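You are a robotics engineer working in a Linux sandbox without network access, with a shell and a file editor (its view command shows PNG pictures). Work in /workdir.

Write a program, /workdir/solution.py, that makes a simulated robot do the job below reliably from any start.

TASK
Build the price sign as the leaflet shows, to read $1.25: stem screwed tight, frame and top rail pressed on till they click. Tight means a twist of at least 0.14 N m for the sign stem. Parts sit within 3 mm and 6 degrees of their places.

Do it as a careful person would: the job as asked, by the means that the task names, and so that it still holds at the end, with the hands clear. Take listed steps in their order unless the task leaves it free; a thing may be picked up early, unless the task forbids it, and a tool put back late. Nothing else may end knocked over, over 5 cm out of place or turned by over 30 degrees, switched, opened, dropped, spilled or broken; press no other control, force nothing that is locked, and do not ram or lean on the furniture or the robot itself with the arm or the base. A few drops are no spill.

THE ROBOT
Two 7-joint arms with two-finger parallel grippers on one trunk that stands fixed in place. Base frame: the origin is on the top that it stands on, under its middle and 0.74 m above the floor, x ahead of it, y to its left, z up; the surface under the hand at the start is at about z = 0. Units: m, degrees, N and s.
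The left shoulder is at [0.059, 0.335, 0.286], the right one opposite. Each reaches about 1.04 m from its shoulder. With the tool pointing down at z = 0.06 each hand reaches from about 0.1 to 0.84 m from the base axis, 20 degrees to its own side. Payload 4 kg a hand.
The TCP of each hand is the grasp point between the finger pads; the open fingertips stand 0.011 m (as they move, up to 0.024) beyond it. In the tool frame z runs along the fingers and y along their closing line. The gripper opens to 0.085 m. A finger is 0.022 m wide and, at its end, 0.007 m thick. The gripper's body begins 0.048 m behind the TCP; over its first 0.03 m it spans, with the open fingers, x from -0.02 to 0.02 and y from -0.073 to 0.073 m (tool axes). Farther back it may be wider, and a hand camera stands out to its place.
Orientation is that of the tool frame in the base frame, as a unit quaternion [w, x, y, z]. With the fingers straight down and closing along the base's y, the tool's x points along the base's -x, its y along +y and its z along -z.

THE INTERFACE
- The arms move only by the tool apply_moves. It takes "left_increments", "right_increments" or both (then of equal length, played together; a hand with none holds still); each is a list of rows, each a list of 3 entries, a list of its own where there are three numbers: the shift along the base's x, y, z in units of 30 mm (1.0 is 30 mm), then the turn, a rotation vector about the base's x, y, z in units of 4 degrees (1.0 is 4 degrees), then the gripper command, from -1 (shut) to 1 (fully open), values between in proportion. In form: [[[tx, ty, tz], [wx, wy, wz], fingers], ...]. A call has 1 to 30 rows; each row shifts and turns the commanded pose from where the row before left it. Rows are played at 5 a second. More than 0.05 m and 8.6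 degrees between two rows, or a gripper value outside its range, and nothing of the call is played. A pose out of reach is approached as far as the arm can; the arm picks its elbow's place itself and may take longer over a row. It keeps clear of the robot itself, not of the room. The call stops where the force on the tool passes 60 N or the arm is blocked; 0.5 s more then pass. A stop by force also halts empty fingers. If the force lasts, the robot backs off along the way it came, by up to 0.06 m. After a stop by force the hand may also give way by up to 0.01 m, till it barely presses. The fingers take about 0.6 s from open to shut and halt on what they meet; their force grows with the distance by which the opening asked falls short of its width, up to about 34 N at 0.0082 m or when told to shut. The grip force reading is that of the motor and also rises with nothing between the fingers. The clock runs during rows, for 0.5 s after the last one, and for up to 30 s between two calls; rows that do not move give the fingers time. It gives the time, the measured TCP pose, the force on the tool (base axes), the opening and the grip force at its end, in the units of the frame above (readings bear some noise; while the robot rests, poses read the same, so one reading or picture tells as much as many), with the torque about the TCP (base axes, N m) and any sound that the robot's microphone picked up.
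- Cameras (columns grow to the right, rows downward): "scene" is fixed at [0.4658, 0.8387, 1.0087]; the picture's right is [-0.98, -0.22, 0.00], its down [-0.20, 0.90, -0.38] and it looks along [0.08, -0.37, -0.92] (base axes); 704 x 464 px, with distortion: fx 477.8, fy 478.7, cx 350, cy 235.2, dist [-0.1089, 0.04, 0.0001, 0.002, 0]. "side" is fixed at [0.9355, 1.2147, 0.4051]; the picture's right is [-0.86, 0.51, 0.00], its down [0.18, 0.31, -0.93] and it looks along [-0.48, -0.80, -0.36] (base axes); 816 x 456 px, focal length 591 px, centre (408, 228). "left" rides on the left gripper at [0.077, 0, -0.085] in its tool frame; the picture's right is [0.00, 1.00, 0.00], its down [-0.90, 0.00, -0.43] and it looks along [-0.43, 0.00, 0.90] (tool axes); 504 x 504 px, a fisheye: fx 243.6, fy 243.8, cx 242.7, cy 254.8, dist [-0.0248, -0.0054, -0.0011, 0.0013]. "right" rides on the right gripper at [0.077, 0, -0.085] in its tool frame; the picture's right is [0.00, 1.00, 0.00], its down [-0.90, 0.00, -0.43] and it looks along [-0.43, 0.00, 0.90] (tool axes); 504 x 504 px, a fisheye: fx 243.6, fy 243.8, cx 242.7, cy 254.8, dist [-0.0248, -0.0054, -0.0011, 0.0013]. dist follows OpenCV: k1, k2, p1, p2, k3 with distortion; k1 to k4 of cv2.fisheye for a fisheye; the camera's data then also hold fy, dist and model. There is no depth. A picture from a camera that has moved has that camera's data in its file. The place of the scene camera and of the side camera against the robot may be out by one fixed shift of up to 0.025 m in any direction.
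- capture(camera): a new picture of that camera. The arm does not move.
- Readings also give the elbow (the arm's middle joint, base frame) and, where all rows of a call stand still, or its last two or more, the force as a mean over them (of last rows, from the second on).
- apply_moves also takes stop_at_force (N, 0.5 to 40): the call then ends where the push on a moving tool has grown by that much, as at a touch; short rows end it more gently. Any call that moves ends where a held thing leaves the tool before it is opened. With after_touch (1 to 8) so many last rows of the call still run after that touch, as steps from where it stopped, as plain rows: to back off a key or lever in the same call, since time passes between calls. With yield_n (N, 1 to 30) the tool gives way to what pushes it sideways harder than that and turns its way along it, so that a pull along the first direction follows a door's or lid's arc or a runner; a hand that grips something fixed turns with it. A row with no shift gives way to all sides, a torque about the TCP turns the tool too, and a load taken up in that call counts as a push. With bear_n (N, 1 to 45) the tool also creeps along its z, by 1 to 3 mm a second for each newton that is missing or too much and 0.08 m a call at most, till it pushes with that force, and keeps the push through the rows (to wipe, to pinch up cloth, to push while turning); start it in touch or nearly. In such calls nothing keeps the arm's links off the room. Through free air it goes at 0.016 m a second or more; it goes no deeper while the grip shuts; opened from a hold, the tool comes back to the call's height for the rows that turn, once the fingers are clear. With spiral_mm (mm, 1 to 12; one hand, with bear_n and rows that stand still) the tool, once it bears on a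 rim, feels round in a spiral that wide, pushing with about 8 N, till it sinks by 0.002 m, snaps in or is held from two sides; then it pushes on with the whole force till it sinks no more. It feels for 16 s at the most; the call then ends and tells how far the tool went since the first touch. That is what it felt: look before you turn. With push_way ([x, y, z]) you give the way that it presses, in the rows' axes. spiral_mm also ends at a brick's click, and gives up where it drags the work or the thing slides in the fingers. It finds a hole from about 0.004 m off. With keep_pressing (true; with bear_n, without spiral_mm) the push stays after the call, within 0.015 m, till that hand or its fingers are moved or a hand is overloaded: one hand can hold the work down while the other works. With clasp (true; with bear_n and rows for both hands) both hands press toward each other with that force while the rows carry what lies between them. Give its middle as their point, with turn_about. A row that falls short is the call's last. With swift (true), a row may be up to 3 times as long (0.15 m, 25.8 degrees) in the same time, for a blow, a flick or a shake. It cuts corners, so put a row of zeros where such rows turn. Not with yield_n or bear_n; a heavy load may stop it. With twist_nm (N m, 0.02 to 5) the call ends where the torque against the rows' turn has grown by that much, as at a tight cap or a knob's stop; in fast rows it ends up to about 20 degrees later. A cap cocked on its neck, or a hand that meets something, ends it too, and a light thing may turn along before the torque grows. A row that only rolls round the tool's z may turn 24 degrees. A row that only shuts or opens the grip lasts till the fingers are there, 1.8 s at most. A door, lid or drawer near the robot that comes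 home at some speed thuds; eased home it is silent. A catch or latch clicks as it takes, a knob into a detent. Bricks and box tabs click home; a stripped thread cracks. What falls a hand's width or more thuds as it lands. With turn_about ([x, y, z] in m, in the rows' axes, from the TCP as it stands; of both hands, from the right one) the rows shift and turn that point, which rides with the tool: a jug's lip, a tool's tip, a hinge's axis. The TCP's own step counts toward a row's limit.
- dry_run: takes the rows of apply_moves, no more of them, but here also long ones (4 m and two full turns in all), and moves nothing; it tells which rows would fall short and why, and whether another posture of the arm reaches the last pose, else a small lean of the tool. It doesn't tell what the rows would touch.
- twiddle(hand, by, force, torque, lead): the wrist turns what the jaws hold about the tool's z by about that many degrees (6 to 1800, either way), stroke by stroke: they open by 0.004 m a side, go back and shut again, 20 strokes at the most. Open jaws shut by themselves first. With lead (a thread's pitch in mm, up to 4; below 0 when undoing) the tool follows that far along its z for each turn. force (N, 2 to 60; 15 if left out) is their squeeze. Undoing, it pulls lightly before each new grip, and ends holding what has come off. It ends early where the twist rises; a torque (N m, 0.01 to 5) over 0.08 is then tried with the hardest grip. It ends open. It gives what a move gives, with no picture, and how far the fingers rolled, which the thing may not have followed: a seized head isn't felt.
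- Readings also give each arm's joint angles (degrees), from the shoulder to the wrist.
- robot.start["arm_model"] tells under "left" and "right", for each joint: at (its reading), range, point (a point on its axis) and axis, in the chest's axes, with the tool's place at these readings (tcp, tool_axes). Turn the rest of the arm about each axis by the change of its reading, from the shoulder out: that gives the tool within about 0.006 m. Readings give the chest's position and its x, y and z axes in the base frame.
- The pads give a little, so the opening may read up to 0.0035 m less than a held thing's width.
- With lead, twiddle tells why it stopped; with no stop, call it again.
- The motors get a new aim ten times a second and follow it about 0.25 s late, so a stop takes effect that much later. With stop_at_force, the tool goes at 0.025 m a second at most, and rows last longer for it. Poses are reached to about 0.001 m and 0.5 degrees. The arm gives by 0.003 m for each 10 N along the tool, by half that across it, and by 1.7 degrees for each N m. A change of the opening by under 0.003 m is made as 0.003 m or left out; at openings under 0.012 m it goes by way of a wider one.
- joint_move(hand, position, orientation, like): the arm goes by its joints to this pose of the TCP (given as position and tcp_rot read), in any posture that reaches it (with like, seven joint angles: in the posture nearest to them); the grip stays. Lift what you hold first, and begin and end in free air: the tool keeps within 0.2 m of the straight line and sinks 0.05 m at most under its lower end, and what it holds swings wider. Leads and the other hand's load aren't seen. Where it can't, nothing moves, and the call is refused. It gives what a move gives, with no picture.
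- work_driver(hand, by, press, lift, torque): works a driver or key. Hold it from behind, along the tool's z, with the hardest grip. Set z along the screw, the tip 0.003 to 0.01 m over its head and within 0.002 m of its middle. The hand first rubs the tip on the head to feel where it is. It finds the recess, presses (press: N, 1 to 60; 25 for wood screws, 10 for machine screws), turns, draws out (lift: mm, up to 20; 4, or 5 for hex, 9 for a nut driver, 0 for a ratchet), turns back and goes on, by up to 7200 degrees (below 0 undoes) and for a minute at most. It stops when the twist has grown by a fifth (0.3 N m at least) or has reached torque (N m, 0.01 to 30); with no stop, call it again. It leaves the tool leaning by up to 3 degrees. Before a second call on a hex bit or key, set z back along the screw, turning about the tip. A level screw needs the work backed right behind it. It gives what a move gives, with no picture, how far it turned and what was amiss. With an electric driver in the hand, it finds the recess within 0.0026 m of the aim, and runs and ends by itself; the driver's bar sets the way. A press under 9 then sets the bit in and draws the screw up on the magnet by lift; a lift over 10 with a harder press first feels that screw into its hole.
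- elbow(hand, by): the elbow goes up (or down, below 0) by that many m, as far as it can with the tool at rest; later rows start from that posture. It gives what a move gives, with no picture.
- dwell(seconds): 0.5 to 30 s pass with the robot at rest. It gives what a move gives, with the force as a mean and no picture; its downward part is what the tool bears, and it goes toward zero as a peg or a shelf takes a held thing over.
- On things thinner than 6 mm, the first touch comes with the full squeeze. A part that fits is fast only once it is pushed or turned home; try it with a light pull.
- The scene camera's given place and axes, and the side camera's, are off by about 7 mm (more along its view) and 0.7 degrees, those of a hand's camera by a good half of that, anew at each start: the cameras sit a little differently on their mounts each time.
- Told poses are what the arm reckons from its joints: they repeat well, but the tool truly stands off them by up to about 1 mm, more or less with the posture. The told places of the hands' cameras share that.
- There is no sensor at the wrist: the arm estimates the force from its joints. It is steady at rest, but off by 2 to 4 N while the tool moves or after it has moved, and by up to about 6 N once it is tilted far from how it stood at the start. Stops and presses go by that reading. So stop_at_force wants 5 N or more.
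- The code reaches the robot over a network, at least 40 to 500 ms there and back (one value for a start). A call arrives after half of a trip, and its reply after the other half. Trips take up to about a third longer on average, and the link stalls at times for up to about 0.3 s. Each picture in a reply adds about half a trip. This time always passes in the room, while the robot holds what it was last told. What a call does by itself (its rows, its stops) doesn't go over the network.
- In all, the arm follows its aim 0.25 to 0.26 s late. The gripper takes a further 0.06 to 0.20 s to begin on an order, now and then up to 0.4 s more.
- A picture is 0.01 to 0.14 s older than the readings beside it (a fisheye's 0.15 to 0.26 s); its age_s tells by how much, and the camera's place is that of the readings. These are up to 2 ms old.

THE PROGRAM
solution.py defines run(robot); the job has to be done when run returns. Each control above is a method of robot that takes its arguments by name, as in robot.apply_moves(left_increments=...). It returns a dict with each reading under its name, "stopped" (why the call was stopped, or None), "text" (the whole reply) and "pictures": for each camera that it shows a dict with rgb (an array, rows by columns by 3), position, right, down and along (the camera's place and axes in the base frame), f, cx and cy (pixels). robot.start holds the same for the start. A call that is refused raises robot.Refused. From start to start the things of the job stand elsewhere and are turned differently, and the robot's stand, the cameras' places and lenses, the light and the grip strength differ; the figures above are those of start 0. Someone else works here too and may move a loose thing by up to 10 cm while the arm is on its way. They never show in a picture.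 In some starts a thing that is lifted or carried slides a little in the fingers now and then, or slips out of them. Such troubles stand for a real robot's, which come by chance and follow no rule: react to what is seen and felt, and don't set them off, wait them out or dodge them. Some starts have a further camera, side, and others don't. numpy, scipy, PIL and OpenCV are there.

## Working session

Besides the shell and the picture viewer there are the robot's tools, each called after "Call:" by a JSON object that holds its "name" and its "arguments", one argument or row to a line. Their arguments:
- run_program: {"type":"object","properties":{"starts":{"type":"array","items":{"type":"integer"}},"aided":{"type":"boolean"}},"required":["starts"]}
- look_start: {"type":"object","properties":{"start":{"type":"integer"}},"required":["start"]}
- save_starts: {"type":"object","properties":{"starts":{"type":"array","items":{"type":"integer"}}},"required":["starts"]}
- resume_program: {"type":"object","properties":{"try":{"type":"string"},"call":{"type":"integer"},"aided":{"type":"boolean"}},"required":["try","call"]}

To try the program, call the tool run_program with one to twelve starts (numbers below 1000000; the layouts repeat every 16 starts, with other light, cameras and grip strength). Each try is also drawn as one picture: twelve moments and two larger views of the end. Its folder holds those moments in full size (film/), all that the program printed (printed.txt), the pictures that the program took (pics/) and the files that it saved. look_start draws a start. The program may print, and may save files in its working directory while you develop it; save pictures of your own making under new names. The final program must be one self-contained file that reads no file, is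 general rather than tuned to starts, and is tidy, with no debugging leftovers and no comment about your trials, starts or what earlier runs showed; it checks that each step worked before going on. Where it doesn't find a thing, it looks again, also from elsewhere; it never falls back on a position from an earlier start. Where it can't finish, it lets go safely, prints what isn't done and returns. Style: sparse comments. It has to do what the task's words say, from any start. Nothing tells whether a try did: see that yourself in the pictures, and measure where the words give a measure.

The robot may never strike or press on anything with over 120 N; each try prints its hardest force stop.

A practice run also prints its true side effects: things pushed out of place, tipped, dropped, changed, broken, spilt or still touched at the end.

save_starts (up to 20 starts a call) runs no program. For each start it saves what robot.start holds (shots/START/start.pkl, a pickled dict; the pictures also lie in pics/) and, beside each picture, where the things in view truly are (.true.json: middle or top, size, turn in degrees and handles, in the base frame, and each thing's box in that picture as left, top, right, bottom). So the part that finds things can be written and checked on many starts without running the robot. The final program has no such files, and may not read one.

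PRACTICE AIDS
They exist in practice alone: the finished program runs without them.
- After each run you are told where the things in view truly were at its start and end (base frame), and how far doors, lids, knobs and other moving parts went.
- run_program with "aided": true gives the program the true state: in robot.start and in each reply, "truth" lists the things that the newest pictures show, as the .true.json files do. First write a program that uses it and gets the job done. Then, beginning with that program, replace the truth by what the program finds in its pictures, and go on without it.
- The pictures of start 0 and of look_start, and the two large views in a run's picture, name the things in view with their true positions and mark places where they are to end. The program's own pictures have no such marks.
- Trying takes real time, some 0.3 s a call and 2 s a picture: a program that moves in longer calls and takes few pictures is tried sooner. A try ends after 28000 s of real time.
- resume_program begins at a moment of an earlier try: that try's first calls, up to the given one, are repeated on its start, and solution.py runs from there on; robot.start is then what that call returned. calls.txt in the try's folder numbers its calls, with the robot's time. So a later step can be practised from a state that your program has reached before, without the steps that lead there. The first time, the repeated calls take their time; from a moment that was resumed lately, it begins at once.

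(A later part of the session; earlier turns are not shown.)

```bash
cd /workdir; cat src/g_handling.py
```

```text
# ---------------------------------------------------------------- handling parts

LETTING_GO = 0.009
SPOTS = apply(BENCH, [(x, y, 0) for x in np.arange(-0.33, 0.2, 0.04) for y in np.arange(-0.17, 0.06, 0.04)])
MISSES = np.array([(0, 0, 0), (0, 1.3, 0), (1.5, 0, 0), (-1.5, 0, 0), (0, -1.3, 0)]) * MM
MEETINGS = np.array(list(itertools.product((0.36, 0.44, 0.52), (0.14, 0.26, 0.38), (0.2, 0.28))))


def cheapest(options, rough, extra):
    """The least cost and its option; the slow `extra` is worked out only while it can matter."""
    best, least = None, np.inf
    for k in np.argsort(rough)[:800]:
        if rough[k] + 0.1 >= least:
            break
        cost = rough[k] + extra(options[k])
        if cost < least:
            best, least = options[k], cost
    return least, best


def scattered(shape, attitudes, places, along=(1, 1, 1)):
    """Every attitude with the shape's middle at every place."""
    centres = attitudes[:, :3, :3] @ shape.centre + attitudes[:, :3, 3]
    return moved(attitudes, (places[:, None] - centres) * along).reshape(-1, 4, 4)


@functools.lru_cache(None)
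def midair(shape):
    return scattered(shape, pose(R=Rotation.random(900, random_state=0).as_matrix()), MEETINGS)


@functools.lru_cache(None)
def offering(hand, shape, grip):
    """For each pose of a part in midair: the hand's strain with that grip on it, and how far the tool points left."""
    T = midair(shape) @ grip.T
    return hand.reach(T), T[:, 1, 2]


@functools.lru_cache(None)
def apart(a, b):
    """Whether two hands can have these grips on one thing at a time."""
    return angle(a.T[:3, 2], b.T[:3, 2]) > 65 and all(
        gripper(a.T @ shift(z=-i), a.opening).clearance(gripper(b.T @ shift(z=-j), b.opening), 0.005) > 0.0025
        for i, j in ((0, 0), (0.025, 0), (0, 0.025)))


@functools.lru_cache(None)
def takes(shape, grip):
    """Whether the open fingers get into that grip without touching the part, and both pads then bear on it."""
    body, spots = Body(shape, np.eye(4)), np.mgrid[-10.5:11, 1:2, -25.5:0].reshape(3, -1).T
    pads = [apply(grip.T, spots * (MM, s * (grip.width / 2 - 1.5 * MM), MM) + UP * fingertip(grip.width)) for s in (-1, 1)]
    return (Body(swept_gripper(round(grip.opening, 3), HOVER), grip.T).clearance(body) > 0.5 * MM
            and all((np.min([s.distance(pad) for s in shape.solids], axis=0) < 0).sum() > 3 for pad in pads))


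class Handler(Cell):
    """Picks parts up, changes the grip on them and sets them in."""

    def crowding(self, T, opening, thing):
        """A cost for the want of room on the way to T along the fingers."""
        cost, body = 0.0, Body(swept_gripper(round(opening, 3), HOVER), T)
        for obstacle in [*SURROUNDINGS, *self.standing([thing])]:
            room = body.clearance(obstacle, 0.012)
            if room < -0.2 * MM:
                return np.inf
            cost += 0.6 * (1 - room / 0.012) ** 3
        return cost

    def picking(self, thing, grips, further=lambda grip: 0):
        """The cost of the best of these grips on a thing where it is, with any further cost, and that grip."""
        def extra(grip):
            cost = self.crowding(thing.T @ grip.T, grip.opening, thing)
            return cost + further(grip) if cost < np.inf and (grip.cost < 3 or takes(thing.shape, grip)) else np.inf

        return cheapest(grips, self.left.reach(thing.T @ np.array([g.T for g in grips])) + [g.cost for g in grips], extra)

    def placing(self, thing, grip, seat, homes):
        """The cost of setting a thing at the best of its homes on the seat with that grip, and that home."""
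        if abs(apply(grip.T, UP * fingertip(grip.width))[0]) > 0.03:
            return np.inf, None
        places, costs = zip(*homes)
        return cheapest(places, self.left.reach(seat.T @ np.array(places) @ grip.T) + costs,
                        lambda home: self.crowding(seat.T @ home @ grip.T, grip.width + LETTING_GO, thing))

    def direct_grip(self, thing, seat, homes):
        """The cost of the best grip that both takes the thing from where it is and sets it in, and that grip."""
        grips = thing.kind.grips if thing.seat else [g for g in thing.kind.usual if g.cost < 1 or not thing.askew]
        return self.picking(thing, grips, lambda grip: self.placing(thing, grip, seat, homes)[0])

    def laying(self, thing, grip, onward=()):
        """The cost of laying a thing on the best free spot, where one of the onward grips can take it, and its pose."""
        def above_bench(rest, g):
            return gripper(rest @ g.T, g.opening).heights[0] > -1.5 * MM

        def extra(T):
            if min(Body(thing.shape, T).clearance(o) for o in self.standing([thing])) < 0.02 \
                    or apply(inv(BENCH) @ T, thing.shape.corners)[:, 1].max() > 0.1:
                return np.inf
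            return sum(self.crowding(moved(T, UP * 1.5 * MM) @ g.T, g.opening, thing) for g in [grip, *again[:1]])

        found = [(np.inf, None)]
        for rest in thing.kind.rests:
            again = sorted((g for g in onward if above_bench(rest, g)), key=onward.get) if onward else []
            if above_bench(rest, grip) and (again or not onward):
                poses = scattered(thing.shape, pose(R=rot(np.arange(0, 360, 15)[:, None] * UP)) @ rest, SPOTS, (1, 1, 0))
                rough = sum(self.left.reach(poses @ g.T) for g in [grip, *again[:1]])
                found.append(cheapest(poses, rough + np.linalg.norm(poses[:, :3, 3] - thing.T[:3, 3], axis=1), extra))
        return min(found, key=lambda f: f[0])

    def meeting_strain(self, thing, left, right):
        (a, a_leftward), (b, b_leftward) = offering(self.left, thing.shape, left), offering(self.right, thing.shape, right)
        return np.where(a_leftward < b_leftward - 0.8, a + b, np.inf)

    def meeting(self, thing, left, right):
        """The cost of the best pose of a thing in the air for both hands to have these grips on it, and that pose."""
        return cheapest(midair(thing.shape), self.meeting_strain(thing, left, right) if apart(left, right) else [],
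                        lambda T: np.inf if any(self.crowding(moved(T, -UP * 0.03) @ g.T, OPEN, thing) for g in (left, right)) else 0)

    def relay(self, thing, first, onward):
        """The right hand's best grip to take a thing from the left hand's and give it back for an onward one, or None."""
        ways = [(g, last) for g in thing.kind.usual if apart(first, g) for last in onward]
        strains = [sum(self.meeting_strain(thing, left, g).min() for left in (first, last)) for g, last in ways]

        def extra(k):
            g, last = ways[k]
            return self.meeting(thing, last, g)[0] + self.meeting(thing, first, g)[0] - strains[k] if apart(last, g) else np.inf

        k = cheapest(range(len(ways)), [g.cost + onward[last] + s for (g, last), s in zip(ways, strains)], extra)[1]
        return None if k is None else ways[k][0]

    def shut_on(self, hand, thing, grip):
        """Shuts the fingers on a thing, which they turn and shift till it lies flat between them."""
        hand.fingers(0)
        note("grip", thing, hand.width / MM, *difference(thing.T @ grip.T, hand.T))  #DEV
        if not -4.5 * MM < hand.width - grip.width < 2.5 * MM:
            hand.fingers(grip.opening)
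            hand.line(hand.aim @ shift(z=-HOVER))
            raise Trouble(f"the fingers missed the {thing.name}")
        hand.load, hand.grip, hand.sure = thing, grip, grip.cost < 1 or not thing.askew
        hand.hold = inv(nudged(grip.T, difference(thing.T @ grip.T, hand.T) * (1, 0, 1, 0, 1, 0)))

    def come_to(self, thing, grip):
        """Brings the open fingers round a thing, with a last look at it on the way."""
        hand = self.left
        hand.fingers(grip.opening)
        hand.travel(thing.T @ grip.T @ shift(z=-HOVER))
        self.follow(thing.root, [hand.look()])
        hand.line(thing.T @ grip.T @ shift(z=0.01 - HOVER))
        goal = thing.T @ grip.T @ shift(z=0.5 * MM)
        if hand.feel(goal, 10) > 3 * MM and hand.feel(goal, 10) > 3 * MM:
            hand.line(hand.aim @ shift(z=-0.05))
            raise Trouble(f"something is in the way of the fingers at the {thing.name}")

    def pick(self, thing, grip):
        """Grips a thing and lifts it: straight up, or else sideways out from under what overhangs it."""
        hand = self.left
        self.come_to(thing, grip)
        self.shut_on(hand, thing, grip)
        thing.seat, thing.askew = None, False
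        start, obstacles = hand.aim, self.obstacles(hand)

        def room(by):
            return np.array([min(body.clearance(o) for body in hand.bodies(moved(start, by))) for o in obstacles])

        def scraping(way):
            steps = [*np.linspace(0 * UP, way[0], 3)[1:], *np.linspace(way[0], way[1], 6)[1:]]
            headroom = min(room(way[1] + UP * h).min() for h in (0, 0.04, 0.08))
            return sum(300 * np.maximum(0, least - room(by)).sum() for by in steps) + 40 * max(0, 0.015 - headroom)

        least = np.minimum(room(0 * UP), 0.004) - 0.001
        ways = [(UP * 0.02, UP * 0.065)] + [(UP * h, UP * h + 0.08 * aside) for h in (0.02, 0.007) for aside in
                                            [-start[:3, 2]] + [direction(a, 15) for a in range(0, 360, 30)]]
        rough = [0.6 * (k > 0) + np.minimum(hand.strain(moved(start, way[1])) / 5, 5) for k, way in enumerate(ways)]
        way = cheapest(ways, rough, scraping)[1]
        note("lift", thing, *way[1] / MM)  #DEV
        hand.line(moved(start, way[0]), 0.004)
        hand.line(moved(start, way[1]))

    def drag(self, thing):
        """Draws a thing that can't be gripped to a freer spot, with the fingertips on top of it."""
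        hand, others, centre = self.left, self.standing([thing]), thing.centre

        def tightness(way):
            passing = min(Body(thing.shape, moved(thing.T, k * way + UP * MM)).clearance(o)
                          for k in (0.15, 0.3, 0.5, 0.75, 1) for o in others)
            room = min(o.distance(centre + way + UP * np.c_[[0, 0.05, 0.1]], 0.1) for o in others)
            return 300 * max(0, -passing) + 40 * (0.1 - room) + 100 * max(0, apply(inv(BENCH), centre + way)[1] - 0.07)

        ways = [d * direction(a) for a in range(0, 360, 15) for d in (0.03, 0.055, 0.08)]
        ways = sorted(((tightness(way), way) for way in ways), key=lambda w: w[0])[:12]
        rays = unit([(x, y, -0.5) for x in (0, -0.011, 0.011) for y in (0, -0.011, 0.011)])
        spots = [centre + UP * 0.5 + ray * far for ray, far in zip(rays, thing.entry(centre + UP * 0.5, rays)) if far < 1]
        leans = [(0, 0), (25, 0), (0, 25), (0, -25), (0, 45), (0, -45), (0, 60), (0, -60), (40, 0)]
        options = [(pose(spot, axes(-UP, direction(a)) @ rot([x, y, 0]))
                    @ shift(-0.011 * np.sign(-y), -0.008 * np.sign(x), -fingertip(0)),
                    np.hypot(x, y) / 60 + 30 * np.linalg.norm((spot - centre)[:2]))
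                   for spot in spots for a in range(0, 360, 30) for x, y in leans]

        def drawing(T):
            if self.crowding(T, 0, thing) == np.inf:
                return np.inf, None
            return cheapest([way for _, way in ways], [cost + hand.reach(moved(T, way)) for cost, way in ways],
                            lambda way: sum(self.crowding(moved(T, k * way), 0, thing) for k in (0.25, 0.5, 0.75, 1)) / 2)

        T = cheapest([T for T, _ in options], [cost + hand.reach(T) + ways[0][0] for T, cost in options],
                     lambda T: drawing(T)[0] - ways[0][0])[1]
        if T is None:
            raise Trouble(f"the {thing.name} can't be got at where it is")
        way = drawing(T)[1]
        note("drag", thing, *way / MM, *T[:3, 2])  #DEV
        hand.fingers(0)
        hand.travel(T @ shift(z=-HOVER))
        hand.line(moved(T, UP * 0.006))
        hand.feel(moved(T, -UP * 0.006), 6)
        hand.press(7, between(hand.aim, moved(hand.aim, way), 0.005))
        hand.line(moved(hand.aim, UP * 0.006))
        hand.line(hand.aim @ shift(z=-HOVER))
        thing.T, thing.fallen = moved(thing.T, way), True

    def lay(self, T):
        """Lays the left hand's load on the bench."""
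        hand, thing = self.left, self.left.load
        hand.travel(moved(T, UP * 0.05) @ inv(hand.hold))
        self.check_hold(hand, hand.look())
        goal = T @ inv(hand.hold)
        hand.line(moved(goal, UP * 0.008))
        hand.feel(moved(goal, -UP * 2 * MM))
        self.release(hand)
        thing.T = T

    def meet(self, thing, guest, grip):
        """Brings the other hand before the held thing, ready for that grip, and returns its view of it."""
        host = self.other(guest)
        T = self.meeting(thing, *[grip if hand is guest else host.grip for hand in self.hands])[1]
        if T is None:
            raise Trouble(f"the hands can't meet at the {thing.name}")
        guest.fingers(grip.opening)
        if np.linalg.norm(guest.aim[:3, 3] - host.aim[:3, 3]) < 0.2:
            guest.travel(guest.waiting)
        host.travel(T @ host.grip.T)
        guest.travel(T @ grip.T @ shift(z=-HOVER))
        view = guest.look()
        free = Free([thing], (2, 0.5, 3, 0.3, 3, 0.3), host.T @ shift(z=0.012))
        matched = share(fit([thing], [view], [free], [gripper(host.T, host.width)], (12, 8, 5, 3, 2))[thing])
        note("meet", thing, matched, *free.value)  #DEV
        if matched < 0.4:
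            free.set(0)
        return view

    def show(self, thing):
        """Shows the faces of the held thing to the right hand's camera till it is read."""
        hand = self.left
        facing = [Grip(pose(thing.shape.centre + s * Y * 0.1, axes(-s * Y, x)) @ turn(y=25) @ shift(-0.04), 0, OPEN, 0)
                  for s in (1, -1) for x in (X, -X, UP, -UP)]
        for side in sorted((facing[:4], facing[4:]), key=lambda side: side[0].T[:3, 2] @ hand.grip.T[:3, 2]):
            grip = cheapest(side, np.zeros(4), lambda g: self.meeting(thing, hand.grip, g)[0])[1]
            view, before = self.meet(thing, self.right, grip) if grip else hand.look(), thing.T
            self.read(thing, [view])
            change = inv(before) @ thing.T
            hand.hold, hand.grip = hand.hold @ change, hand.grip.at(inv(change) @ hand.grip.T)
            if thing.way_known:
                return
        self.put_down(hand)

    def hand_over(self, thing, taker, grip):
        giver = self.other(taker)
        self.meet(thing, taker, grip)
        goal = thing.T @ grip.T
        taker.line(goal @ shift(z=0.02 - HOVER))
        if taker.feel(goal, 10) > 3 * MM:
            taker.line(taker.aim @ shift(z=-0.05))
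            raise Trouble(f"the {taker.name} hand can't get at the {thing.name}")
        self.shut_on(taker, thing, grip)
        giver.load = None
        giver.fingers(giver.grip.opening)
        giver.line(giver.aim @ shift(z=-HOVER))

    def take(self, thing, seat, homes, may_lay):
        """Picks a thing up; where no grip from there will set it in, it is first brought somewhere handier."""
        grip = thing.way_known and self.direct_grip(thing, seat, homes)[1]
        if grip:
            return self.pick(thing, grip)
        onward, grips, options = self.setting_grips(thing, seat, homes), list(thing.kind.grips), []
        while len(options) < 8 and (grip := self.picking(thing, grips)[1]):
            options.append(grip)
            grips.remove(grip)
        for grip in options if may_lay and thing.way_known and onward else ():
            T = self.laying(thing, grip, onward)[1]
            if T is not None:
                self.pick(thing, grip)
                return self.lay(T)
        for grip in options:
            if self.relay(thing, grip, onward):
                return self.pick(thing, grip)
        if options:
            self.pick(thing, options[0])
        elif thing.seat:
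            raise Trouble(f"the {thing.name} can't be gripped where it is")
        else:
            self.drag(thing)

    def setting_grips(self, thing, seat, homes):
        return {g: cost for g in thing.kind.usual if (cost := g.cost + self.placing(thing, g, seat, homes)[0]) < np.inf}

    def settle(self, thing, seat, homes):
        """Whether a thing has come to rest in one of its homes, as a fallen one may."""
        for home, _ in homes:
            x, y, z, *tilt, yaw = difference(seat.T @ home, thing.T)
            if thing.way_known and np.hypot(x, y) < 3 and -7 < z < 3 and np.hypot(*tilt) < 6 and abs(yaw) < 8:
                thing.set_in(seat, home @ turn(z=yaw))
        return thing.seat is seat

    def install(self, thing, seat, homes, **lowering):
        """Brings a thing from wherever it is to one of its homes on the seat, by as many changes of grip as it takes."""
        for turns in range(12):
            if thing.seat is seat:
                return
            if not self.holder(thing):
                self.inspect(thing)
                if not self.settle(thing, seat, homes):
                    self.take(thing, seat, homes, turns < 2)
            elif self.right.load:
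                onward = self.setting_grips(thing, seat, homes)
                grip = cheapest(list(onward), list(onward.values()), lambda g: self.meeting(thing, g, self.right.grip)[0])[1]
                if grip:
                    self.hand_over(thing, self.left, grip)
                else:
                    self.put_down(self.right)
            elif not thing.way_known:
                self.show(thing)
            elif self.left.sure and (home := self.placing(thing, self.left.grip, seat, homes)[1]) is not None:
                self.park()
                self.lower(seat, home, **lowering)
            elif grip := self.relay(thing, self.left.grip, self.setting_grips(thing, seat, homes)):
                self.hand_over(thing, self.right, grip)
            else:
                self.put_down(self.left)
        raise Trouble(f"no grip on the {thing.name} will set it in")

    def park(self):
        if gap(self.right.aim, self.right.waiting)[0] > 0.01:
            self.right.travel(self.right.waiting)

    def lower(self, seat, home, rim, enough, spiral=None, post=0):
        """Lowers the load, which meets the seat at the height `rim`, till it is within `enough` of its home, and lets go.

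        With a post on one side along the seat's x, the load keeps clear of its top and then slides down along it.
        """
        hand, thing, entry, toward = self.left, self.left.load, rim - home[2, 3], post * MM * X

        def over(height, aside=0):
            return seat.T @ pose(UP * height + aside) @ home @ inv(hand.hold)

        def height():
            return (inv(seat.T) @ thing.T - home)[2, 3]

        def sight():
            view = hand.look()
            self.check_hold(hand, view)
            self.follow(seat.root, [view])

        if seat.lost:
            raise Trouble(f"the {seat.name} is not to be seen")
        top = max(t.heights[1] for t in self.group(seat.root))
        clear = max(top + 0.008 - Body(thing.shape, seat.T @ home).heights[0], entry + 0.025)
        hand.travel(over(clear, -4 * toward))
        for miss in MISSES[:2 if spiral else None]:
            sight()
            hand.line(over(clear, -4 * toward))
            if hand.feel(over(entry + 0.015, -4 * toward)) < 3 * MM:
                sight()
                hand.line(over(entry + 0.009, miss), gain=0.7)
                hand.line(over(entry + 0.004, miss + toward), gain=0.7)
                note("aim", thing, *difference(seat.T @ shift(z=entry + 0.004) @ home, thing.T))  #DEV
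                hand.feel(over(-2 * MM, miss / 2), 6, over(max(entry - 0.006, 0), miss + toward))
                note("felt", thing, *difference(seat.T @ home, thing.T))  #DEV
                if height() > enough and spiral:
                    hand.press(8, spiral_mm=spiral)
                    note("spiralled", thing, *difference(seat.T @ home, thing.T))  #DEV
                if height() < enough:
                    self.follow(seat.root, [hand.look()])
                    thing.set_in(seat, home)
                    return self.release(hand)
            hand.line(moved(hand.aim, UP * (clear - height())), 0.006)
        hand.sure = False
        raise Trouble(f"the {thing.name} does not go in")

    def release(self, hand):
        hand.load = None
        hand.fingers(hand.grip.width + LETTING_GO)
        hand.line(hand.aim @ shift(z=-0.03), 0.008)
        hand.line(hand.aim @ shift(z=-0.03))

    def put_down(self, hand):
        """Gets rid of the load on a free spot, as gently as the grip allows."""
        thing = hand.load
        T = self.laying(thing, hand.grip)[1] if hand is self.left else None
        if T is not None:
            return self.lay(T)
        attitudes = pose(R=rot(np.arange(0, 360, 15)[:, None] * UP)) @ thing.T
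        poses = scattered(thing.shape, attitudes, SPOTS + UP * 0.1) @ inv(hand.hold)
        T = cheapest(poses, hand.reach(poses), lambda T: 100 * (0.03 - min(
            body.clearance(o) for body in hand.bodies(moved(T, -UP * hand.lowest(T))) for o in self.standing())))[1]
        if T is not None:
            hand.travel(T)
        hand.feel(moved(hand.aim, -UP * hand.lowest(hand.aim)))
        self.release(hand)
        thing.fallen = thing.askew = True

    def recover(self, look):
        """Draws the hands back and, if need be, finds out afresh where everything is."""
        for hand in self.hands:
            hand.unload()
            if hand.clearance(hand.aim) < 0.005 and hand.load:
                hand.feel(moved(hand.aim, UP * 0.06), 15)
            elif hand.clearance(hand.aim) < 0.005:
                hand.fingers(max(hand.opening, hand.width + LETTING_GO * (hand.width > 0.002)))
                hand.feel(hand.aim @ shift(z=-0.04), 15)
        self.park()
        if look or any(thing.lost for thing in self.things[1:]):
            self.survey()
```

```bash
cd /workdir; cat src/h_job.py; cat dev/t34.py; free -m; tail -3 /tmp/d1.txt; tail -3 /tmp/d0.txt
```

```text
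# ---------------------------------------------------------------- the job

TIGHT = 0.2
RAIL_RESTING = shift(z=1.5 * MM) @ RAIL_HOME
STEM_HOMES = [(turn(z=a) @ STEM_ON_STUD, 0) for a in range(0, 360, 15)]
RAIL_HOMES = [(RAIL_RESTING @ turn(z=a), 0) for a in (0, 180)]
FLASH_HOMES = [(FLASH_HOME @ turn(z=a), 0) for a in (0, 180)]
STEM_TURNING = [g for a in range(0, 180, 15) for g in grips(0, 24, 45, direction(a), -UP, (0, 0, 24))]
FRAME_PRESSING = FRAME_KIND.usual[:6]
RAIL_PRESSING = grips(0, 0, 0, Y, -UP, (0, 0, 22), (0, 10, -10))


class Assembly(Handler):
    """The leaflet's steps. Each goes on from wherever an earlier attempt at it left off."""

    def find_parts(self):
        if not self.surveys:
            place_camera_by_fingers([View(self.robot.start["pictures"]["right"], self.right.width, self.right.mount)])
            self.park()
            self.survey()
        missing = [t.name for t in self.things if t.lost and t.root is t and t is not self.leaflet]
        if missing:
            raise Trouble(f"not found: {', '.join(missing)}")

    def examine(self, thing, within):
        """Looks at the sign, twice if in doubt, and makes sure that a part sits where it is thought to."""
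        front = heading(-(self.frame.T if self.frame.root is self.foot else FACING)[:3, 1])
        for station in (front, 28), (front + 30, 18):
            views = self.look_at(thing, station, distance=0.2)
            self.follow(self.foot, views)
            home = thing.T
            matched = self.adjust(thing, views, (2, 0, 4, 0, 2, 0))
            (off, turned), thing.T = gap(home, thing.T), home
            if thing.shape is TILE or thing is self.rail:
                self.read(thing, views)
            upright, thing.T = thing.T[2, 2] > 0 and (thing is self.rail or gap(home, thing.T)[1] < 90), home
            if matched > 0.3 and off < within and turned < 4 and upright:
                return
        thing.lose()
        raise Trouble(f"the {thing.name} does not sit as it should")

    def fit_stem(self):
        hand, stem = self.left, self.stem
        self.install(stem, self.foot, STEM_HOMES, rim=32 * MM, enough=3 * MM, spiral=4)
        self.examine(stem, 8 * MM)
        self.come_to(stem, self.best(stem, STEM_TURNING))
        level = hand.aim
        for _ in range(6):
            reply = hand.call("twiddle", hand=hand.name, by=720, force=15, torque=TIGHT, lead=1.25)
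            note("twiddle", stem, reply["stopped"], reply.get("fingers rolled"))  #DEV
            if "twist" in (reply["stopped"] or "") and abs(reply.get("fingers rolled", 0)) < 30:
                break
        hand.opening = hand.width
        hand.call("elbow", hand=hand.name, by=0.3)
        hand.line(moved(level, -UP * 0.008))
        hand.fingers(0)
        hand.tare = hand.reading("force")[2]
        twist = hand.press(10, [hand.aim @ turn(z=2 * max(k, 0)) for k in range(-2, 11)])["left_moment"][2]
        hand.fingers(0.045)
        twist -= hand.reading("moment")[2]
        note("twist", stem, twist)  #DEV
        hand.line(moved(hand.aim, UP * HOVER))
        if twist < TIGHT:
            raise Trouble("the stem is not tight")
        stem.T = moved(stem.T, UP * (STEM_HOME - stem.T)[2, 3])

    def frame_homes(self):
        """The frame's homes, facing about the bench's front, with a cost for the room they leave the later steps."""
        frame, rail = self.frame, Body(RAIL, self.frame.T)
        tiles = [next(t for t in self.tiles if t.label == label) for label in PRICE]
        before, homes = {thing: thing.T for thing in [frame, *tiles]}, []
        for yaw in (0, 15, -15, 30, -30):
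            frame.T = pose(self.foot.T[:3, 3]) @ FACING @ turn(z=yaw) @ FRAME_HOME
            rail.T = frame.T @ RAIL_HOME
            level = [cost for g, cost in self.setting_grips(self.rail, frame, RAIL_HOMES).items() if abs(g.T[2, 2]) < 0.5]
            costs = [min(level, default=np.inf), self.direct_grip(self.flash, rail, FLASH_HOMES)[0]]
            for tile, home in zip(tiles, TILE_HOMES):
                costs.append(self.direct_grip(tile, frame, [(home, 0)])[0])
                tile.T = frame.T @ home
            note("yaw", frame, yaw, *map(float, costs))  #DEV
            homes.append((inv(self.foot.T) @ frame.T, np.minimum(costs, 9).sum() + abs(yaw) / 20))
            for thing, T in before.items():
                thing.T = T
            if max(costs) < 3:
                break
        return homes

    def fit_frame(self):
        hand, frame = self.left, self.frame
        if frame.seat is not self.foot:
            self.install(frame, self.foot, self.frame_homes(), rim=92.3 * MM, enough=9 * MM, spiral=4)
        grip = self.best(frame, FRAME_PRESSING)
        self.come_to(frame, grip)
        hand.grip = grip
        hand.fingers(0)
        self.click(28, 42)
        frame.T = self.foot.T @ turn(z=heading((inv(self.foot.T) @ frame.T)[:3, 0])) @ FRAME_HOME
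        self.release(hand)
        self.examine(frame, 2 * MM)

    def best(self, thing, grips):
        grip = self.picking(thing, grips)[1]
        if grip is None:
            raise Trouble(f"the {thing.name} can't be got at on the sign")
        return grip

    def click(self, *forces):
        """Presses down, harder each time, till a click is heard."""
        for force in forces:
            reply = self.left.press(force)
            note("press", self.frame, reply.get("heard"), reply["left_position"][2] / MM)  #DEV
            if reply.get("heard"):
                return

    def read_tiles(self):
        block = self.numeral_block
        for turned in (0, 180):
            views = self.look_at(block, (heading(-block.T[:3, 1]) + turned, 52), distance=0.26)
            self.follow(block, views)
            for tile in self.tiles:
                if not tile.label:
                    self.read(tile, views)
            labels = [t.label for t in self.tiles]
            if all(labels.count(label) == 1 for label in PRICE):
                return
            for tile in self.tiles:
                if labels.count(tile.label) > 1:
                    tile.label = None
        raise Trouble("the tiles of the price can't be told from the others")

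    def fit_tile(self, label):
        tile, home = next(t for t in self.tiles if t.label == label), TILE_HOMES[PRICE.index(label)]
        homes = [(home, 0), (shift(z=28 * MM) @ home, 3)]  # from a grip that doesn't fit in, it slides the last bit
        self.install(tile, self.frame, homes, rim=74 * MM, enough=10 * MM, post=int(home[0, 3] / 0.06))
        tile.set_in(self.frame, home)
        self.examine(tile, 3 * MM)

    def fit_rail(self):
        hand, rail = self.left, self.rail
        self.install(rail, self.frame, RAIL_HOMES, rim=108 * MM, enough=4 * MM, spiral=3)
        self.examine(rail, 6 * MM)
        grip = self.best(rail, RAIL_PRESSING)
        hand.fingers(0)
        hand.travel(moved(rail.T @ grip.T, UP * 0.045))
        self.follow(self.foot, [hand.look()])
        hand.line(moved(rail.T @ grip.T, UP * 0.008))
        hand.feel(moved(rail.T @ grip.T, -UP * 0.006))
        note("touch", rail, *difference(rail.T @ grip.T, hand.T))  #DEV
        self.click(20, 30, 42)
        hand.line(moved(hand.aim, UP * 0.04))
        rail.T = moved(rail.T, UP * (self.frame.T @ RAIL_HOME - rail.T)[2, 3])
        self.examine(rail, 2 * MM)

    def fit_flash(self):
        self.install(self.flash, self.rail, FLASH_HOMES, rim=22 * MM, enough=6.5 * MM, spiral=3)
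        self.examine(self.flash, 3 * MM)

    def attempt(self, step, *arguments):
        for tries in range(8):
            try:
                if tries:
                    self.recover(look=tries % 2 == 0)
                step(*arguments)
                return True
            except Trouble as trouble:
                print(f"Trouble: {trouble}")
                note("TROUBLE", self.foot, trouble)  #DEV
        return False

    def build(self):
        """Goes through the steps. Returns those that are not done."""
        steps = {"find the parts": (self.find_parts,), "read the tiles": (self.read_tiles,),
                 "screw the stem on": (self.fit_stem,), "press the frame on": (self.fit_frame,),
                 **{f"put tile {label} in": (self.fit_tile, label) for label in PRICE},
                 "press the rail on": (self.fit_rail,), "put the flash in": (self.fit_flash,)}
        for name in list(steps):
            if not self.attempt(*steps[name]):
                break
            del steps[name]
        return list(steps)


def run(robot):
    job = Assembly(robot)
    undone = job.build()
    for hand in job.hands:
        try:
            if hand.load:
                job.put_down(hand)
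            hand.travel(hand.waiting)
        except Trouble as trouble:
            print(f"Trouble: {trouble}")
    print("Not done: " + "; ".join(undone) if undone else "The sign is built.")
"""whole recovery from the simulated drops; -p: perfect vision"""
from t32 import *
perfect='-p' in sys.argv
def prepare(i):
    k,n,Ts,cls=D[i]; m=Mock(k,seed=i); M[k]=m; j,t=scene(i); j.robot=m
    for a,T in Ts.items(): m.B[a].T=T
    for h in j.hands: m.T[h.name]=h.aim=h.waiting
    j.reply.update(m.state())
    for x in j.things:
        x.way_known=True
        if x is t: continue
        if x.shape is TILE and x.T[2,3]>.05: x.seat=j.frame
        elif x is j.stem and x.T[2,2]>.9: x.seat=j.foot
        elif x is j.frame and x.T[2,3]>.05: x.seat=j.foot
        elif x is j.rail and x.T[2,3]>.05: x.seat=j.frame
    t.lose(); t.askew=False; t.T=moved(t.T,UP*.1)
    if perfect:
        def truth(x):
            x.T=m.B[x.name].T; x.lost=bool(x.heights[0]<-.01); x.askew=bool(min(abs(x.heights[0]),abs(x.heights[0]-.019))>.0007 or min(abs(x.T[2,:3]-r[2,:3]*s).max() for r in x.kind.rests for s in(1,-1))>.02) and x.seat is None
            if x is j.stem and x.seat is None and abs(x.T[2,2])<.99: x.T=pose(x.T[:3,3],axes(x.T[:3,2],np.cross(UP,x.T[:3,2]))); x.askew=bool(abs(x.T[2,2])>.03 or x.heights[0]>.001)
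        cap=m.capture; m.capture=lambda camera:{'pictures':{camera:None},'stopped':None}
        for h in j.hands: h.look=lambda h=h:h
        def match(root,*a,**k):
            for x in j.group(root): truth(x)
            return 1
        j.match=match; j.locate=lambda r,*a:match(r); j.adjust=lambda x,*a:(truth(x),1)[1]; j.check_hold=lambda h,v:None; j.choose_attitude=match
        def read(x,views):
            if x.shape is RAIL or any(angle(apply(h.T,CAMERA[:3,3])-x.centre,-m.B[x.name].T[:3,1])<72 for h in views): x.way_known=True
        j.read=read; lib.fit=lambda b,*a:{b[0]:[True]*99}
    return m,j,t
import lib
FIT=lib.fit
if __name__=='__main__':
    A=[a for a in sys.argv[1:] if a!='-p']; I=[int(a) for a in A] if ':' not in A[0] else range(len(D))[slice(*map(int,A[0].split(':')))]
    import io,contextlib
    for i in I:
        if D[i][3]=='floor': continue
        m,j,t=prepare(i); L=[]; t0=time.process_time()
        lib.note=lambda what,th,*v: L.append('#%d %s %s '%(m.n,what,th.name)+' '.join('%.2f'%x if isinstance(x,float) else str(x) for x in v))
        for f in 'drag lay put_down hand_over show pick'.split():
            setattr(j,f,lambda *a,f=f,g=getattr(j,f):(L.append('>'+f),g(*a))[1])
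        step=(j.fit_tile,t.label) if t.shape is TILE else (getattr(j,'fit_'+t.name),)
        with contextlib.redirect_stdout(io.StringIO()) as o:
            try: j.recover(True); ok=j.attempt(*step)
            except Exception: ok=None; print(''.join(traceback.format_exc().splitlines(True)[-4:]))
        good=t.name.replace('tile ','') not in m.verdict()
        open(f'/tmp/drop_{i}.txt','w').write('\n'.join(L)+'\n'+o.getvalue())
        out=[l.strip().replace('Trouble: ','T:').replace('MOCK ','') for l in o.getvalue().splitlines() if 'BUMP left rail' not in l or t.name!='rail']
        print(i,t.name,D[i][3],'OK' if ok and good else 'FAIL',' '.join(l[1:] for l in L if l[0]=='>')[:70],'cpu%.0f'%(time.process_time()-t0),'|'.join(dict.fromkeys(out))[:200],flush=True)
               total        used        free      shared  buff/cache   available
Mem:            3984        3215         839          13         106         769
Swap:              0           0           0
43 frame bench lean OK pick lay pick lay pick hand_over hand_over cpu21 
45 frame bench lean OK pick lay pick lay pick hand_over hand_over cpu20 
47 tile $ raised edge OK pick show cpu12 
84 frame raised edge OK pick cpu3 
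86 tile $ bench flat OK pick cpu4 
88 tile 1. bench flat OK pick lay pick cpu7 
```

```bash
cd /workdir; pkill -f t34.py; head -30 /tmp/drop_17.txt | cut -c1-200; echo; head -20 /tmp/drop_78.txt | cut -c1-200; cat dev/mock.py; cat dev/rec.py dev/build.py
```

```text
>pick
#11 follow flash 1 0.00 0.00 0.00 -0.00 -0.00 -0.00
#14 grip flash 85.00 0.00 0.00 0.50 -0.00 0.00 0.00
#16 TROUBLE foot the fingers missed the flash
>pick
#23 follow flash 1 0.00 0.00 0.00 -0.00 -0.00 -0.00
#26 grip flash 85.00 0.00 0.00 0.50 -0.00 0.00 0.00
#28 TROUBLE foot the fingers missed the flash
>pick
#41 follow flash 1 0.00 0.00 0.00 -0.00 -0.00 -0.00
#45 TROUBLE foot something is in the way of the fingers at the flash
>pick
#53 follow flash 1 0.00 0.00 0.00 -0.00 -0.00 -0.00
#57 TROUBLE foot something is in the way of the fingers at the flash
>pick
#69 follow flash 1 0.00 0.00 0.00 -0.00 -0.00 -0.00
#73 TROUBLE foot something is in the way of the fingers at the flash
>pick
#81 follow flash 1 0.00 0.00 0.00 -0.00 -0.00 -0.00
#85 TROUBLE foot something is in the way of the fingers at the flash
>pick
#98 follow flash 1 0.00 0.00 0.00 -0.00 -0.00 -0.00
#102 TROUBLE foot something is in the way of the fingers at the flash
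>pick
#111 follow flash 1 0.00 0.00 0.00 -0.00 -0.00 -0.00
#115 TROUBLE foot something is in the way of the fingers at the flash
Trouble: the fingers missed the flash
Trouble: the fingers missed the flash
Trouble: something is in the way of the fingers at the flash
Trouble: something is in the way of the fingers at the flash

>pick
#11 follow flash 1 0.00 0.00 -0.00 0.00 0.00 0.00
#14 grip flash 85.00 0.00 0.00 0.50 -0.00 0.00 0.00
#16 TROUBLE foot the fingers missed the flash
>pick
#22 follow flash 1 0.00 0.00 -0.00 0.00 0.00 0.00
#25 grip flash 85.00 0.00 -0.00 0.50 0.00 0.00 -0.00
#27 TROUBLE foot the fingers missed the flash
>pick
#40 follow flash 1 0.00 0.00 -0.00 0.00 0.00 0.00
#43 grip flash 85.00 0.00 -0.00 0.50 -0.00 0.00 0.00
#45 TROUBLE foot the fingers missed the flash
>pick
#53 follow flash 1 0.00 0.00 -0.00 0.00 0.00 0.00
#56 grip flash 85.00 0.00 -0.00 0.50 -0.00 0.00 0.00
#58 TROUBLE foot the fingers missed the flash
>pick
#74 follow flash 1 0.00 0.00 -0.00 0.00 0.00 0.00
#77 grip flash 85.00 0.00 -0.00 0.50 -0.00 0.00 0.00
#79 TROUBLE foot the fingers missed the flash
"""Kinematic stand-in for the robot: checks program logic and planning, not physics."""
from t7 import *
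import lib, traceback
from drop import fall
RGB={'black':(35,35,37),'steel':(190,190,195),'shiny':(200,200,200),'white':(205,205,205),'wood':(200,170,120),'tile':(215,175,20),'orange':(215,105,25),'green':(45,125,65),None:(150,120,80)}
LABEL={'dollar':'$','one':'1.','two':'2','five':'5','seven':'7','nine':'9'}
class Mock:
    class Refused(Exception): pass
    def __init__(s,k,events=(),seed=0):
        s.start=pickle.load(open(f'/workdir/shots/{k}/start.pkl','rb')); T=truth_of(k); s.B={}; s.events=list(events); s.rng=np.random.default_rng(seed); s.n=0; s.t=0; s.pics=0
        for n,sh,z in (('sign foot',FOOT,0),('sign frame',FRAME,.005),('numeral block',NUMERAL_BLOCK,0)): s.B[n.replace('sign ','')]=Body(sh,stand(T[n],z))
        s.B['fitting block']=Body(FITTING_BLOCK,s.B['frame'].T@inv(FRAME_IN_BLOCK)); s.B['flash']=Body(FLASH,s.B['fitting block'].T@FLASH_IN_BLOCK)
        for n in T:
            if n.endswith('tile'): s.B['tile '+LABEL[n.split()[-2]]]=Body(TILE,stand(T[n],.005))
        s.B['rail']=Body(RAIL,truerail(T)); t=T['sign stem']; s.B['stem']=Body(STEM,pose(t['centre'],axes(direction(t['yaw']),direction(t['yaw']+90)))@shift(z=-.036))
        t=T.get('leaflet',{'centre':[.78,.28],'yaw':-135}); s.B['leaflet']=Body(LEAFLET,stand(t,0)@shift(y=-LEAFLET.centre[1]))
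        s.T={h:pose(s.start[h+'_position'],Rotation.from_quat(np.roll(s.start[h+'_tcp_rot'],-1)).as_matrix()) for h in('left','right')}
        s.w={h:.0852 for h in s.T}; s.held={h:None for h in s.T}; s.hold={}; s.lift=0; s.bumps=set()
    def state(s,**k):
        r={'t':s.t,'stopped':None,'pictures':{},**k}
        for h,T in s.T.items(): r.update({h+'_position':T[:3,3],h+'_tcp_rot':np.roll(Rotation.from_matrix(T[:3,:3]).as_quat(),1),h+'_width':s.w[h],h+'_force':[0,0,0],h+'_joint angles':[0]*7,h+'_moment':[0,0,k.get('mz',0)]})
        return r
    def home(s,n):
        B=s.B; b=B[n]; F=B['frame'].T
        if n=='stem': return [B['foot'].T@STEM_ON_STUD]
        if n=='frame': return [B['foot'].T@shift(z=.004)@FRAME_HOME,B['fitting block'].T@FRAME_IN_BLOCK]
        if n=='rail': return [F@shift(z=.0012)@RAIL_HOME]
        if n=='flash': return [B['rail'].T@FLASH_HOME,B['fitting block'].T@FLASH_IN_BLOCK]
        return [F@h for h in TILE_HOMES]+[B['numeral block'].T@h for h in BLOCK_SLOTS]
    def over(s,n):
        b=s.B[n]
        for H in s.home(n):
            for T in flipped(b.shape,b.T,[Y]*(b.shape is TILE)):
                if np.linalg.norm((T-H)[:2,3])<.003 and T[2,2]>.995 and -.02<T[2,3]-H[2,3]<.045: return T[2,3]-H[2,3]
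    def drop(s,n,how=None):
        b=s.B[n]; z=s.over(n)
        if z is not None and how is None: b.T=moved(b.T,-UP*max(z,0)); return
        b.T=fall(b,[o for o in s.B.values() if o is not b],BENCH,s.rng.normal(size=3)*.05*(how is not None),s.rng.normal(size=3)*.8*(how is not None),mu=.6)
        if how: print('  MOCK dropped',n,b.centre,b.T[2,:3])
    def step(s,h,T,guard=False):
        n=s.held[h]; stop=False
        if n:
            b=s.B[n]; z0=b.T[2,3]; b.T=T@s.hold[h]; z=s.over(n); z=b.heights[0] if z is None else z
            if z<0 and guard: T=moved(T,-UP*z); b.T=T@s.hold[h]; stop=True
            if b.T[2,3]>z0+1e-4: s.lift+=b.T[2,3]-z0
        s.T[h]=T; g=gripper(T,max(s.w[h],0))
        for m,o in s.B.items():
            if m!=n and g.clearance(o)<-.0015 and m not in s.held.values():
                if guard and s.w[h]<.001: stop=True
                elif (h,m) not in s.bumps: s.bumps.add((h,m)); print('  MOCK BUMP',h,m,s.n)
        for e in s.events:
            if e[0]=='slip' and n==e[1] and s.lift>e[2] and list(s.held.values()).count(n)==1:
                s.events.remove(e); s.held[h]=None; s.w[h]=0; s.drop(n,e[3]); return 'the held thing left the tool'
            if e[0]=='move' and h=='left' and np.linalg.norm(s.B[e[1]].centre-T[:3,3])<e[2] and s.pics>5:
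                s.events.remove(e); G=[s.B[e[1]]]+[o for m,o in s.B.items() if m not in s.held.values() and m!=e[1] and s.B[e[1]].shape in(FOOT,NUMERAL_BLOCK,FITTING_BLOCK) and s.B[e[1]].distance(o.centre[None]*(1,1,0)+UP*.005)<0]; T0=[o.T for o in G]
                for _ in range(500):
                    D=pose(G[0].centre*(1,1,0)+direction(s.rng.uniform(0,360))*s.rng.uniform(.03,.1),rot(UP*s.rng.normal()*10))@pose(-G[0].centre*(1,1,0))
                    for o,t in zip(G,T0): o.T=D@t
                    if all(a.clearance(o)>.005 for a in G for o in s.B.values() if o not in G) and apply(inv(BENCH),G[0].centre)[1]<.1: break
                    for o,t in zip(G,T0): o.T=t
                print('  MOCK moved',e[1],(G[0].T-T0[0])[:2,3]); break
        return 'touch' if stop else None
    def grip(s,h,w):
        if s.held[h] and w>s.w[h]:
            n=s.held[h]; s.held[h]=None
            if n not in s.held.values(): s.drop(n)
        if not s.held[h]:
            if w<s.w[h]-1e-3:
                for n,b in s.B.items():
                    P=apply(s.T[h],np.array([(x,y,z) for x in(-.0108,-.009,-.006,-.003,0,.003,.006,.009,.0108) for y in np.arange(-s.w[h]/2,s.w[h]/2,.0005) for z in np.r_[np.linspace(-.008,.016,10),np.linspace(.0165,1,8)*0+fingertip(s.w[h])+np.linspace(-.005,.001,8)]]))
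                    q=apply(inv(b.T),P); inside=np.min([so.distance(q) for so in b.shape.solids],0)<0
                    if inside.any():
                        y=apply(inv(s.T[h]),P[inside])[:,1]
                        if np.ptp(y)>w:
                            if n not in s.held.values(): b.T=moved(b.T,-s.T[h][:3,1]*(y.max()+y.min())/2); s.lift=0
                            s.held[h]=n; s.hold[h]=inv(s.T[h])@b.T; s.w[h]=np.ptp(y)+.0005; return
            s.w[h]=w
    def apply_moves(s,left_increments=None,right_increments=None,stop_at_force=None,bear_n=None,**k):
        P0=s.T['left']; s.n+=1; h='left' if left_increments else 'right'; stopped=None; extra={}
        for d,w,g in left_increments or right_increments:
            assert np.linalg.norm(d)*.03<=.05 and np.linalg.norm(w)*4<=8.6,(d,w)
            s.grip(h,(g+1)/2*.085); s.t+=.2; T=s.T[h]
            stopped=s.step(h,pose(T[:3,3]+np.array(d)*.03,rot(np.array(w)*4)@T[:3,:3]),bool(stop_at_force)) if bear_n!=7 else s.T.update({h:moved(T,np.array(d)*.03)})
            if stopped: break
        if bear_n and bear_n>15:
            n=s.held[h] or 'rail'; H=s.B['foot'].T@FRAME_HOME if n=='frame' else s.B['frame'].T@RAIL_HOME; z=s.B[n].T[2,3]-H[2,3]
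            if .001<z<.008: s.B[n].T=moved(s.B[n].T,-UP*z); s.T[h]=moved(s.T[h],-UP*z); extra['heard']='snap'
        if bear_n==7:
            n=min(s.B,key=lambda n:gripper(P0,0).clearance(s.B[n])); b=s.B[n]; d=(s.T[h]-P0)[:3,3]*.9; print('  MOCK drag',n,d,'gap %.1f'%(gripper(P0,0).clearance(b)*1000))
            for _ in range(8): b.T=moved(b.T,d/8+UP*.001); s.drop(n)
        if bear_n==10: extra['mz']=.33
        s.t+=.7; return s.state(stopped=stopped,**extra)
    def twiddle(s,hand,**k):
        s.n+=1; b=s.B['stem']; z=b.T[2,3]-.02; b.T=moved(b.T,-UP*min(z,.0025)); s.T[hand]=moved(s.T[hand],-UP*min(z,.0025)); s.w[hand]=.036; s.t+=50
        return s.state(stopped='the twist at the wrist rose' if z<.0026 else None,**{'fingers rolled':min(z,.0025)*288000})
    def elbow(s,**k): s.n+=1; return s.state()
    def dwell(s,**k): s.n+=1; return s.state()
    def capture(s,camera):
        s.n+=1; s.pics+=1; C=s.T[camera]@CAMERA; p={**s.start['pictures'][camera],'position':C[:3,3],'right':C[:3,0],'down':C[:3,1],'along':C[:3,2],'rgb':np.zeros((504,504,3),np.uint8)}
        v=View(p,.05,Mount()); uv=np.indices((504,504))[::-1].reshape(2,-1).T+s.rng.uniform(-.4,.4,(504*504,2)); rays=v.rays(uv); eye=C[:3,3]
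        t=np.where(rays[:,2]<-.01,-eye[2]/np.minimum(rays[:,2],-.01),9); q=apply(inv(BENCH),eye+rays*t[:,None]); im=np.where(((q[:,1]<.14)&(q[:,1]>-.46))[:,None],BENCH_RGB,(190,175,150))
        for n,b in [*s.B.items()]+[(h,gripper(s.T[h],s.w[h],h!=camera)) for h in s.T]:
            o=apply(inv(b.T),eye); r=rays@b.T[:3,:3]; c=b.shape.centre-o; near=np.flatnonzero(c@c-(r@c)**2<b.shape.radius**2); r=r[near]
            for so in b.shape.solids:
                e=so.entry(o,r); k=np.flatnonzero((e<t[near])&(e>.03))
                if not len(k): continue
                P=o+r[k]*e[k,None]; N=so.planes[(P@so.planes[:,:3].T+so.planes[:,3]).argmax(1),:3]; col=np.tile(np.array(RGB['black' if n in s.T else so.colour],float),(len(k),1)); P=P/MM
                if b.shape is TILE:
                    if n[-1]=='$': col[:]=(175,25,25)
                    i,j=np.round((60-P[:,2])/3).astype(int),np.round((P[:,0]+15)/2.5).astype(int); ink=np.pad(GLYPHS[n[5:]],9)[i+9,j+9]/2*(N[:,1]<-.9)
                    col+=ink[:,None]*(np.array((220,220,220) if n[-1]=='$' else (25,25,25))-col)
                if b.shape is RAIL:
                    x=-P[:,0]*N[:,1]; ink=(np.abs(N[:,1])>.9)*(np.abs(x)<67)*(np.abs(P[:,2]-11)<6.5)*(np.abs(x[:,None]-RAIL_GAPS).min(1)>2.3)*.7; col+=ink[:,None]*(220-col)
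                im[near[k]]=col*(.8+.2*(N@b.T[2,:3]))[:,None]; t[near[k]]=e[k]
        p['rgb']=np.clip(cv2.GaussianBlur(im.reshape(504,504,3),(0,0),.7)+s.rng.normal(size=(504,504,3))*2,0,255).astype(np.uint8); s.last=p['rgb']
        return {'pictures':{camera:p},'stopped':None}
    def verdict(s):
        B=s.B; F=B['frame'].T; bad=[n for n,H in [('stem',B['foot'].T@STEM_HOME),('frame',B['foot'].T@FRAME_HOME),('rail',F@RAIL_HOME),('flash',B['rail'].T@FLASH_HOME)] if gap(B[n].T,H)[0]>.003 or B[n].T[2,2]<.99]
        return bad+[l for l,h in zip(PRICE,TILE_HOMES) if gap(B['tile '+l].T,F@h)[0]>.003 or gap(B['tile '+l].T,F@h)[1]>6]
if __name__=='__main__':
    verbose='-v' in sys.argv
    for a in [a for a in sys.argv[1:] if a!='-v']:
        k,*ev=a.split(','); ev=[e.split(':') for e in ev]; seed=int(k.split('.')[1]) if '.' in k else 0; k=int(k.split('.')[0])
        m=Mock(k,[(e[0],e[1].replace('_',' '),float(e[2]),(e+['flat'])[3]) for e in ev],seed); t0=time.process_time(); L=[]
        lib.note=lambda what,th,*v: L.append('#%d %s %s '%(m.n,what,th.name)+' '.join('%.2f'%x if isinstance(x,float) else str(x) for x in v))
        print('==',a,flush=True)
        try: run(m)
        except Exception: print(''.join(traceback.format_exc().splitlines(True)[-7:])[-600:],*L[-4:],sep='\n')
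        open(f'/tmp/mock_{a}.txt','w').write('\n'.join(L))
        print('   BAD' if m.verdict() else '   OK',m.verdict(),'calls',m.n,'pics',m.pics,'sim %.0f cpu %.0f'%(m.t,time.process_time()-t0),flush=True)


NAMES = {'foot': 'sign foot', 'frame': 'sign frame', 'flash': 'sale flash', 'rail': 'top rail', 'stem': 'sign stem', 'tile $': 'dollar tile',
         'tile 1.': 'numeral one tile', 'tile 2': 'numeral two tile', 'tile 5': 'numeral five tile', 'tile 7': 'numeral seven tile', 'tile 9': 'numeral nine tile'}
LOG, TRUTH, STATES = [], {}, {}
def note(what, thing, *values):
    t = TRUTH.get(NAMES.get(thing.name, thing.name)); e = ''
    if t and what not in ('candidate', 'twiddle', 'twist', 'aim', 'felt', 'spiralled', 'press', 'touch', 'grip'):
        e = ' ERR %.1f %.1f %.1f y%.1f' % (*(thing.centre - t['centre']) * 1000, (heading(thing.T[:3, 2 if thing.shape is STEM else 0]) - t['yaw'] + 90) % 180 - 90)
    line = '#%d %s %s: %s%s' % (len(LOG) - 1, what, thing.name, ' '.join('%.2f' % v if isinstance(v, float) else str(v) for v in values), e)
    open('notes.txt', 'a').write(line + '\n')

_run, _init = run, Cell.__init__
def _remember(self, robot):
    global JOB
    JOB = self; _init(self, robot)
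Cell.__init__ = _remember
def snapshot():
    ix = lambda t: JOB.things.index(t) if t else None
    return dict(things=[{**{k: v for k, v in vars(t).items() if k not in ('shape', 'kind', 'seat', 'origin')}, 'seat': ix(t.seat)} for t in JOB.things],
                hands=[dict(mount=h.mount.T, gain=h.mount.gain, aim=h.aim, opening=h.opening, tare=h.tare, hold=h.hold, load=ix(h.load), grip=vars(h.grip) if h.grip else None) for h in JOB.hands],
                job={k: (v.copy() if isinstance(v, (set, list)) else v) for k, v in vars(JOB).items() if k in ('surveys', 'done')})
def restore(job, s):
    for t, d in zip(job.things, s['things']):
        vars(t).update(d); t.seat = None if d['seat'] is None else job.things[d['seat']]
    for h, d in zip(job.hands, s['hands']):
        h.mount.T, h.mount.gain, h.aim, h.opening, h.tare, h.hold = d['mount'], d['gain'], d['aim'], d['opening'], d['tare'], d['hold']
        h.load = None if d['load'] is None else job.things[d['load']]; h.grip = Grip(**d['grip']) if d['grip'] else None
    vars(job).update(s['job'])
def run(robot):
    import pickle, traceback, time
    def slim(r):
        if 'truth' in r and r['pictures']: TRUTH.clear(); TRUTH.update({t['name']: t for t in r['truth']})
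        return {**r, "pictures": {c: {k: v for k, v in p.items() if k != "rgb"} for c, p in r["pictures"].items()}}
    class Proxy:
        start, Refused = robot.start, robot.Refused
        def __getattr__(self, name):
            def f(**kw):
                STATES[len(LOG) - 1] = snapshot()
                try:
                    r = getattr(robot, name)(**kw)
                except robot.Refused as e:
                    LOG.append((name, kw, str(e))); raise
                LOG.append((name, kw, slim(r))); return r
            return f
    LOG.append(("start", {}, slim(robot.start)))
    t0 = time.time()
    try:
        _run(Proxy())
    except Exception:
        print(traceback.format_exc()[-900:])
    finally:
        STATES[len(LOG) - 1] = snapshot()
        pickle.dump(LOG, open("log.pkl", "wb")); pickle.dump(STATES, open("states.pkl", "wb"))
        print("REAL %.0f s, CPU %.0f s, SIM %.0f s" % (time.time() - t0, time.process_time(), JOB.reply['t']))
import sys, glob, re
dev = 'final' not in sys.argv
extra = [a for a in sys.argv[1:] if a.endswith('.py')]
s = ''.join(open(f).read() for f in sorted(glob.glob('/workdir/src/*.py')))
if dev: s += ''.join('\n\n'+open(f).read() for f in extra) + open('/workdir/dev/rec.py').read()
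else: s = ''.join(l for l in s.splitlines(True) if not l.rstrip().endswith('#DEV'))
compile(s, 'solution.py', 'exec'); open('/workdir/solution.py', 'w').write(s); print(len(s.splitlines()), 'lines')
```

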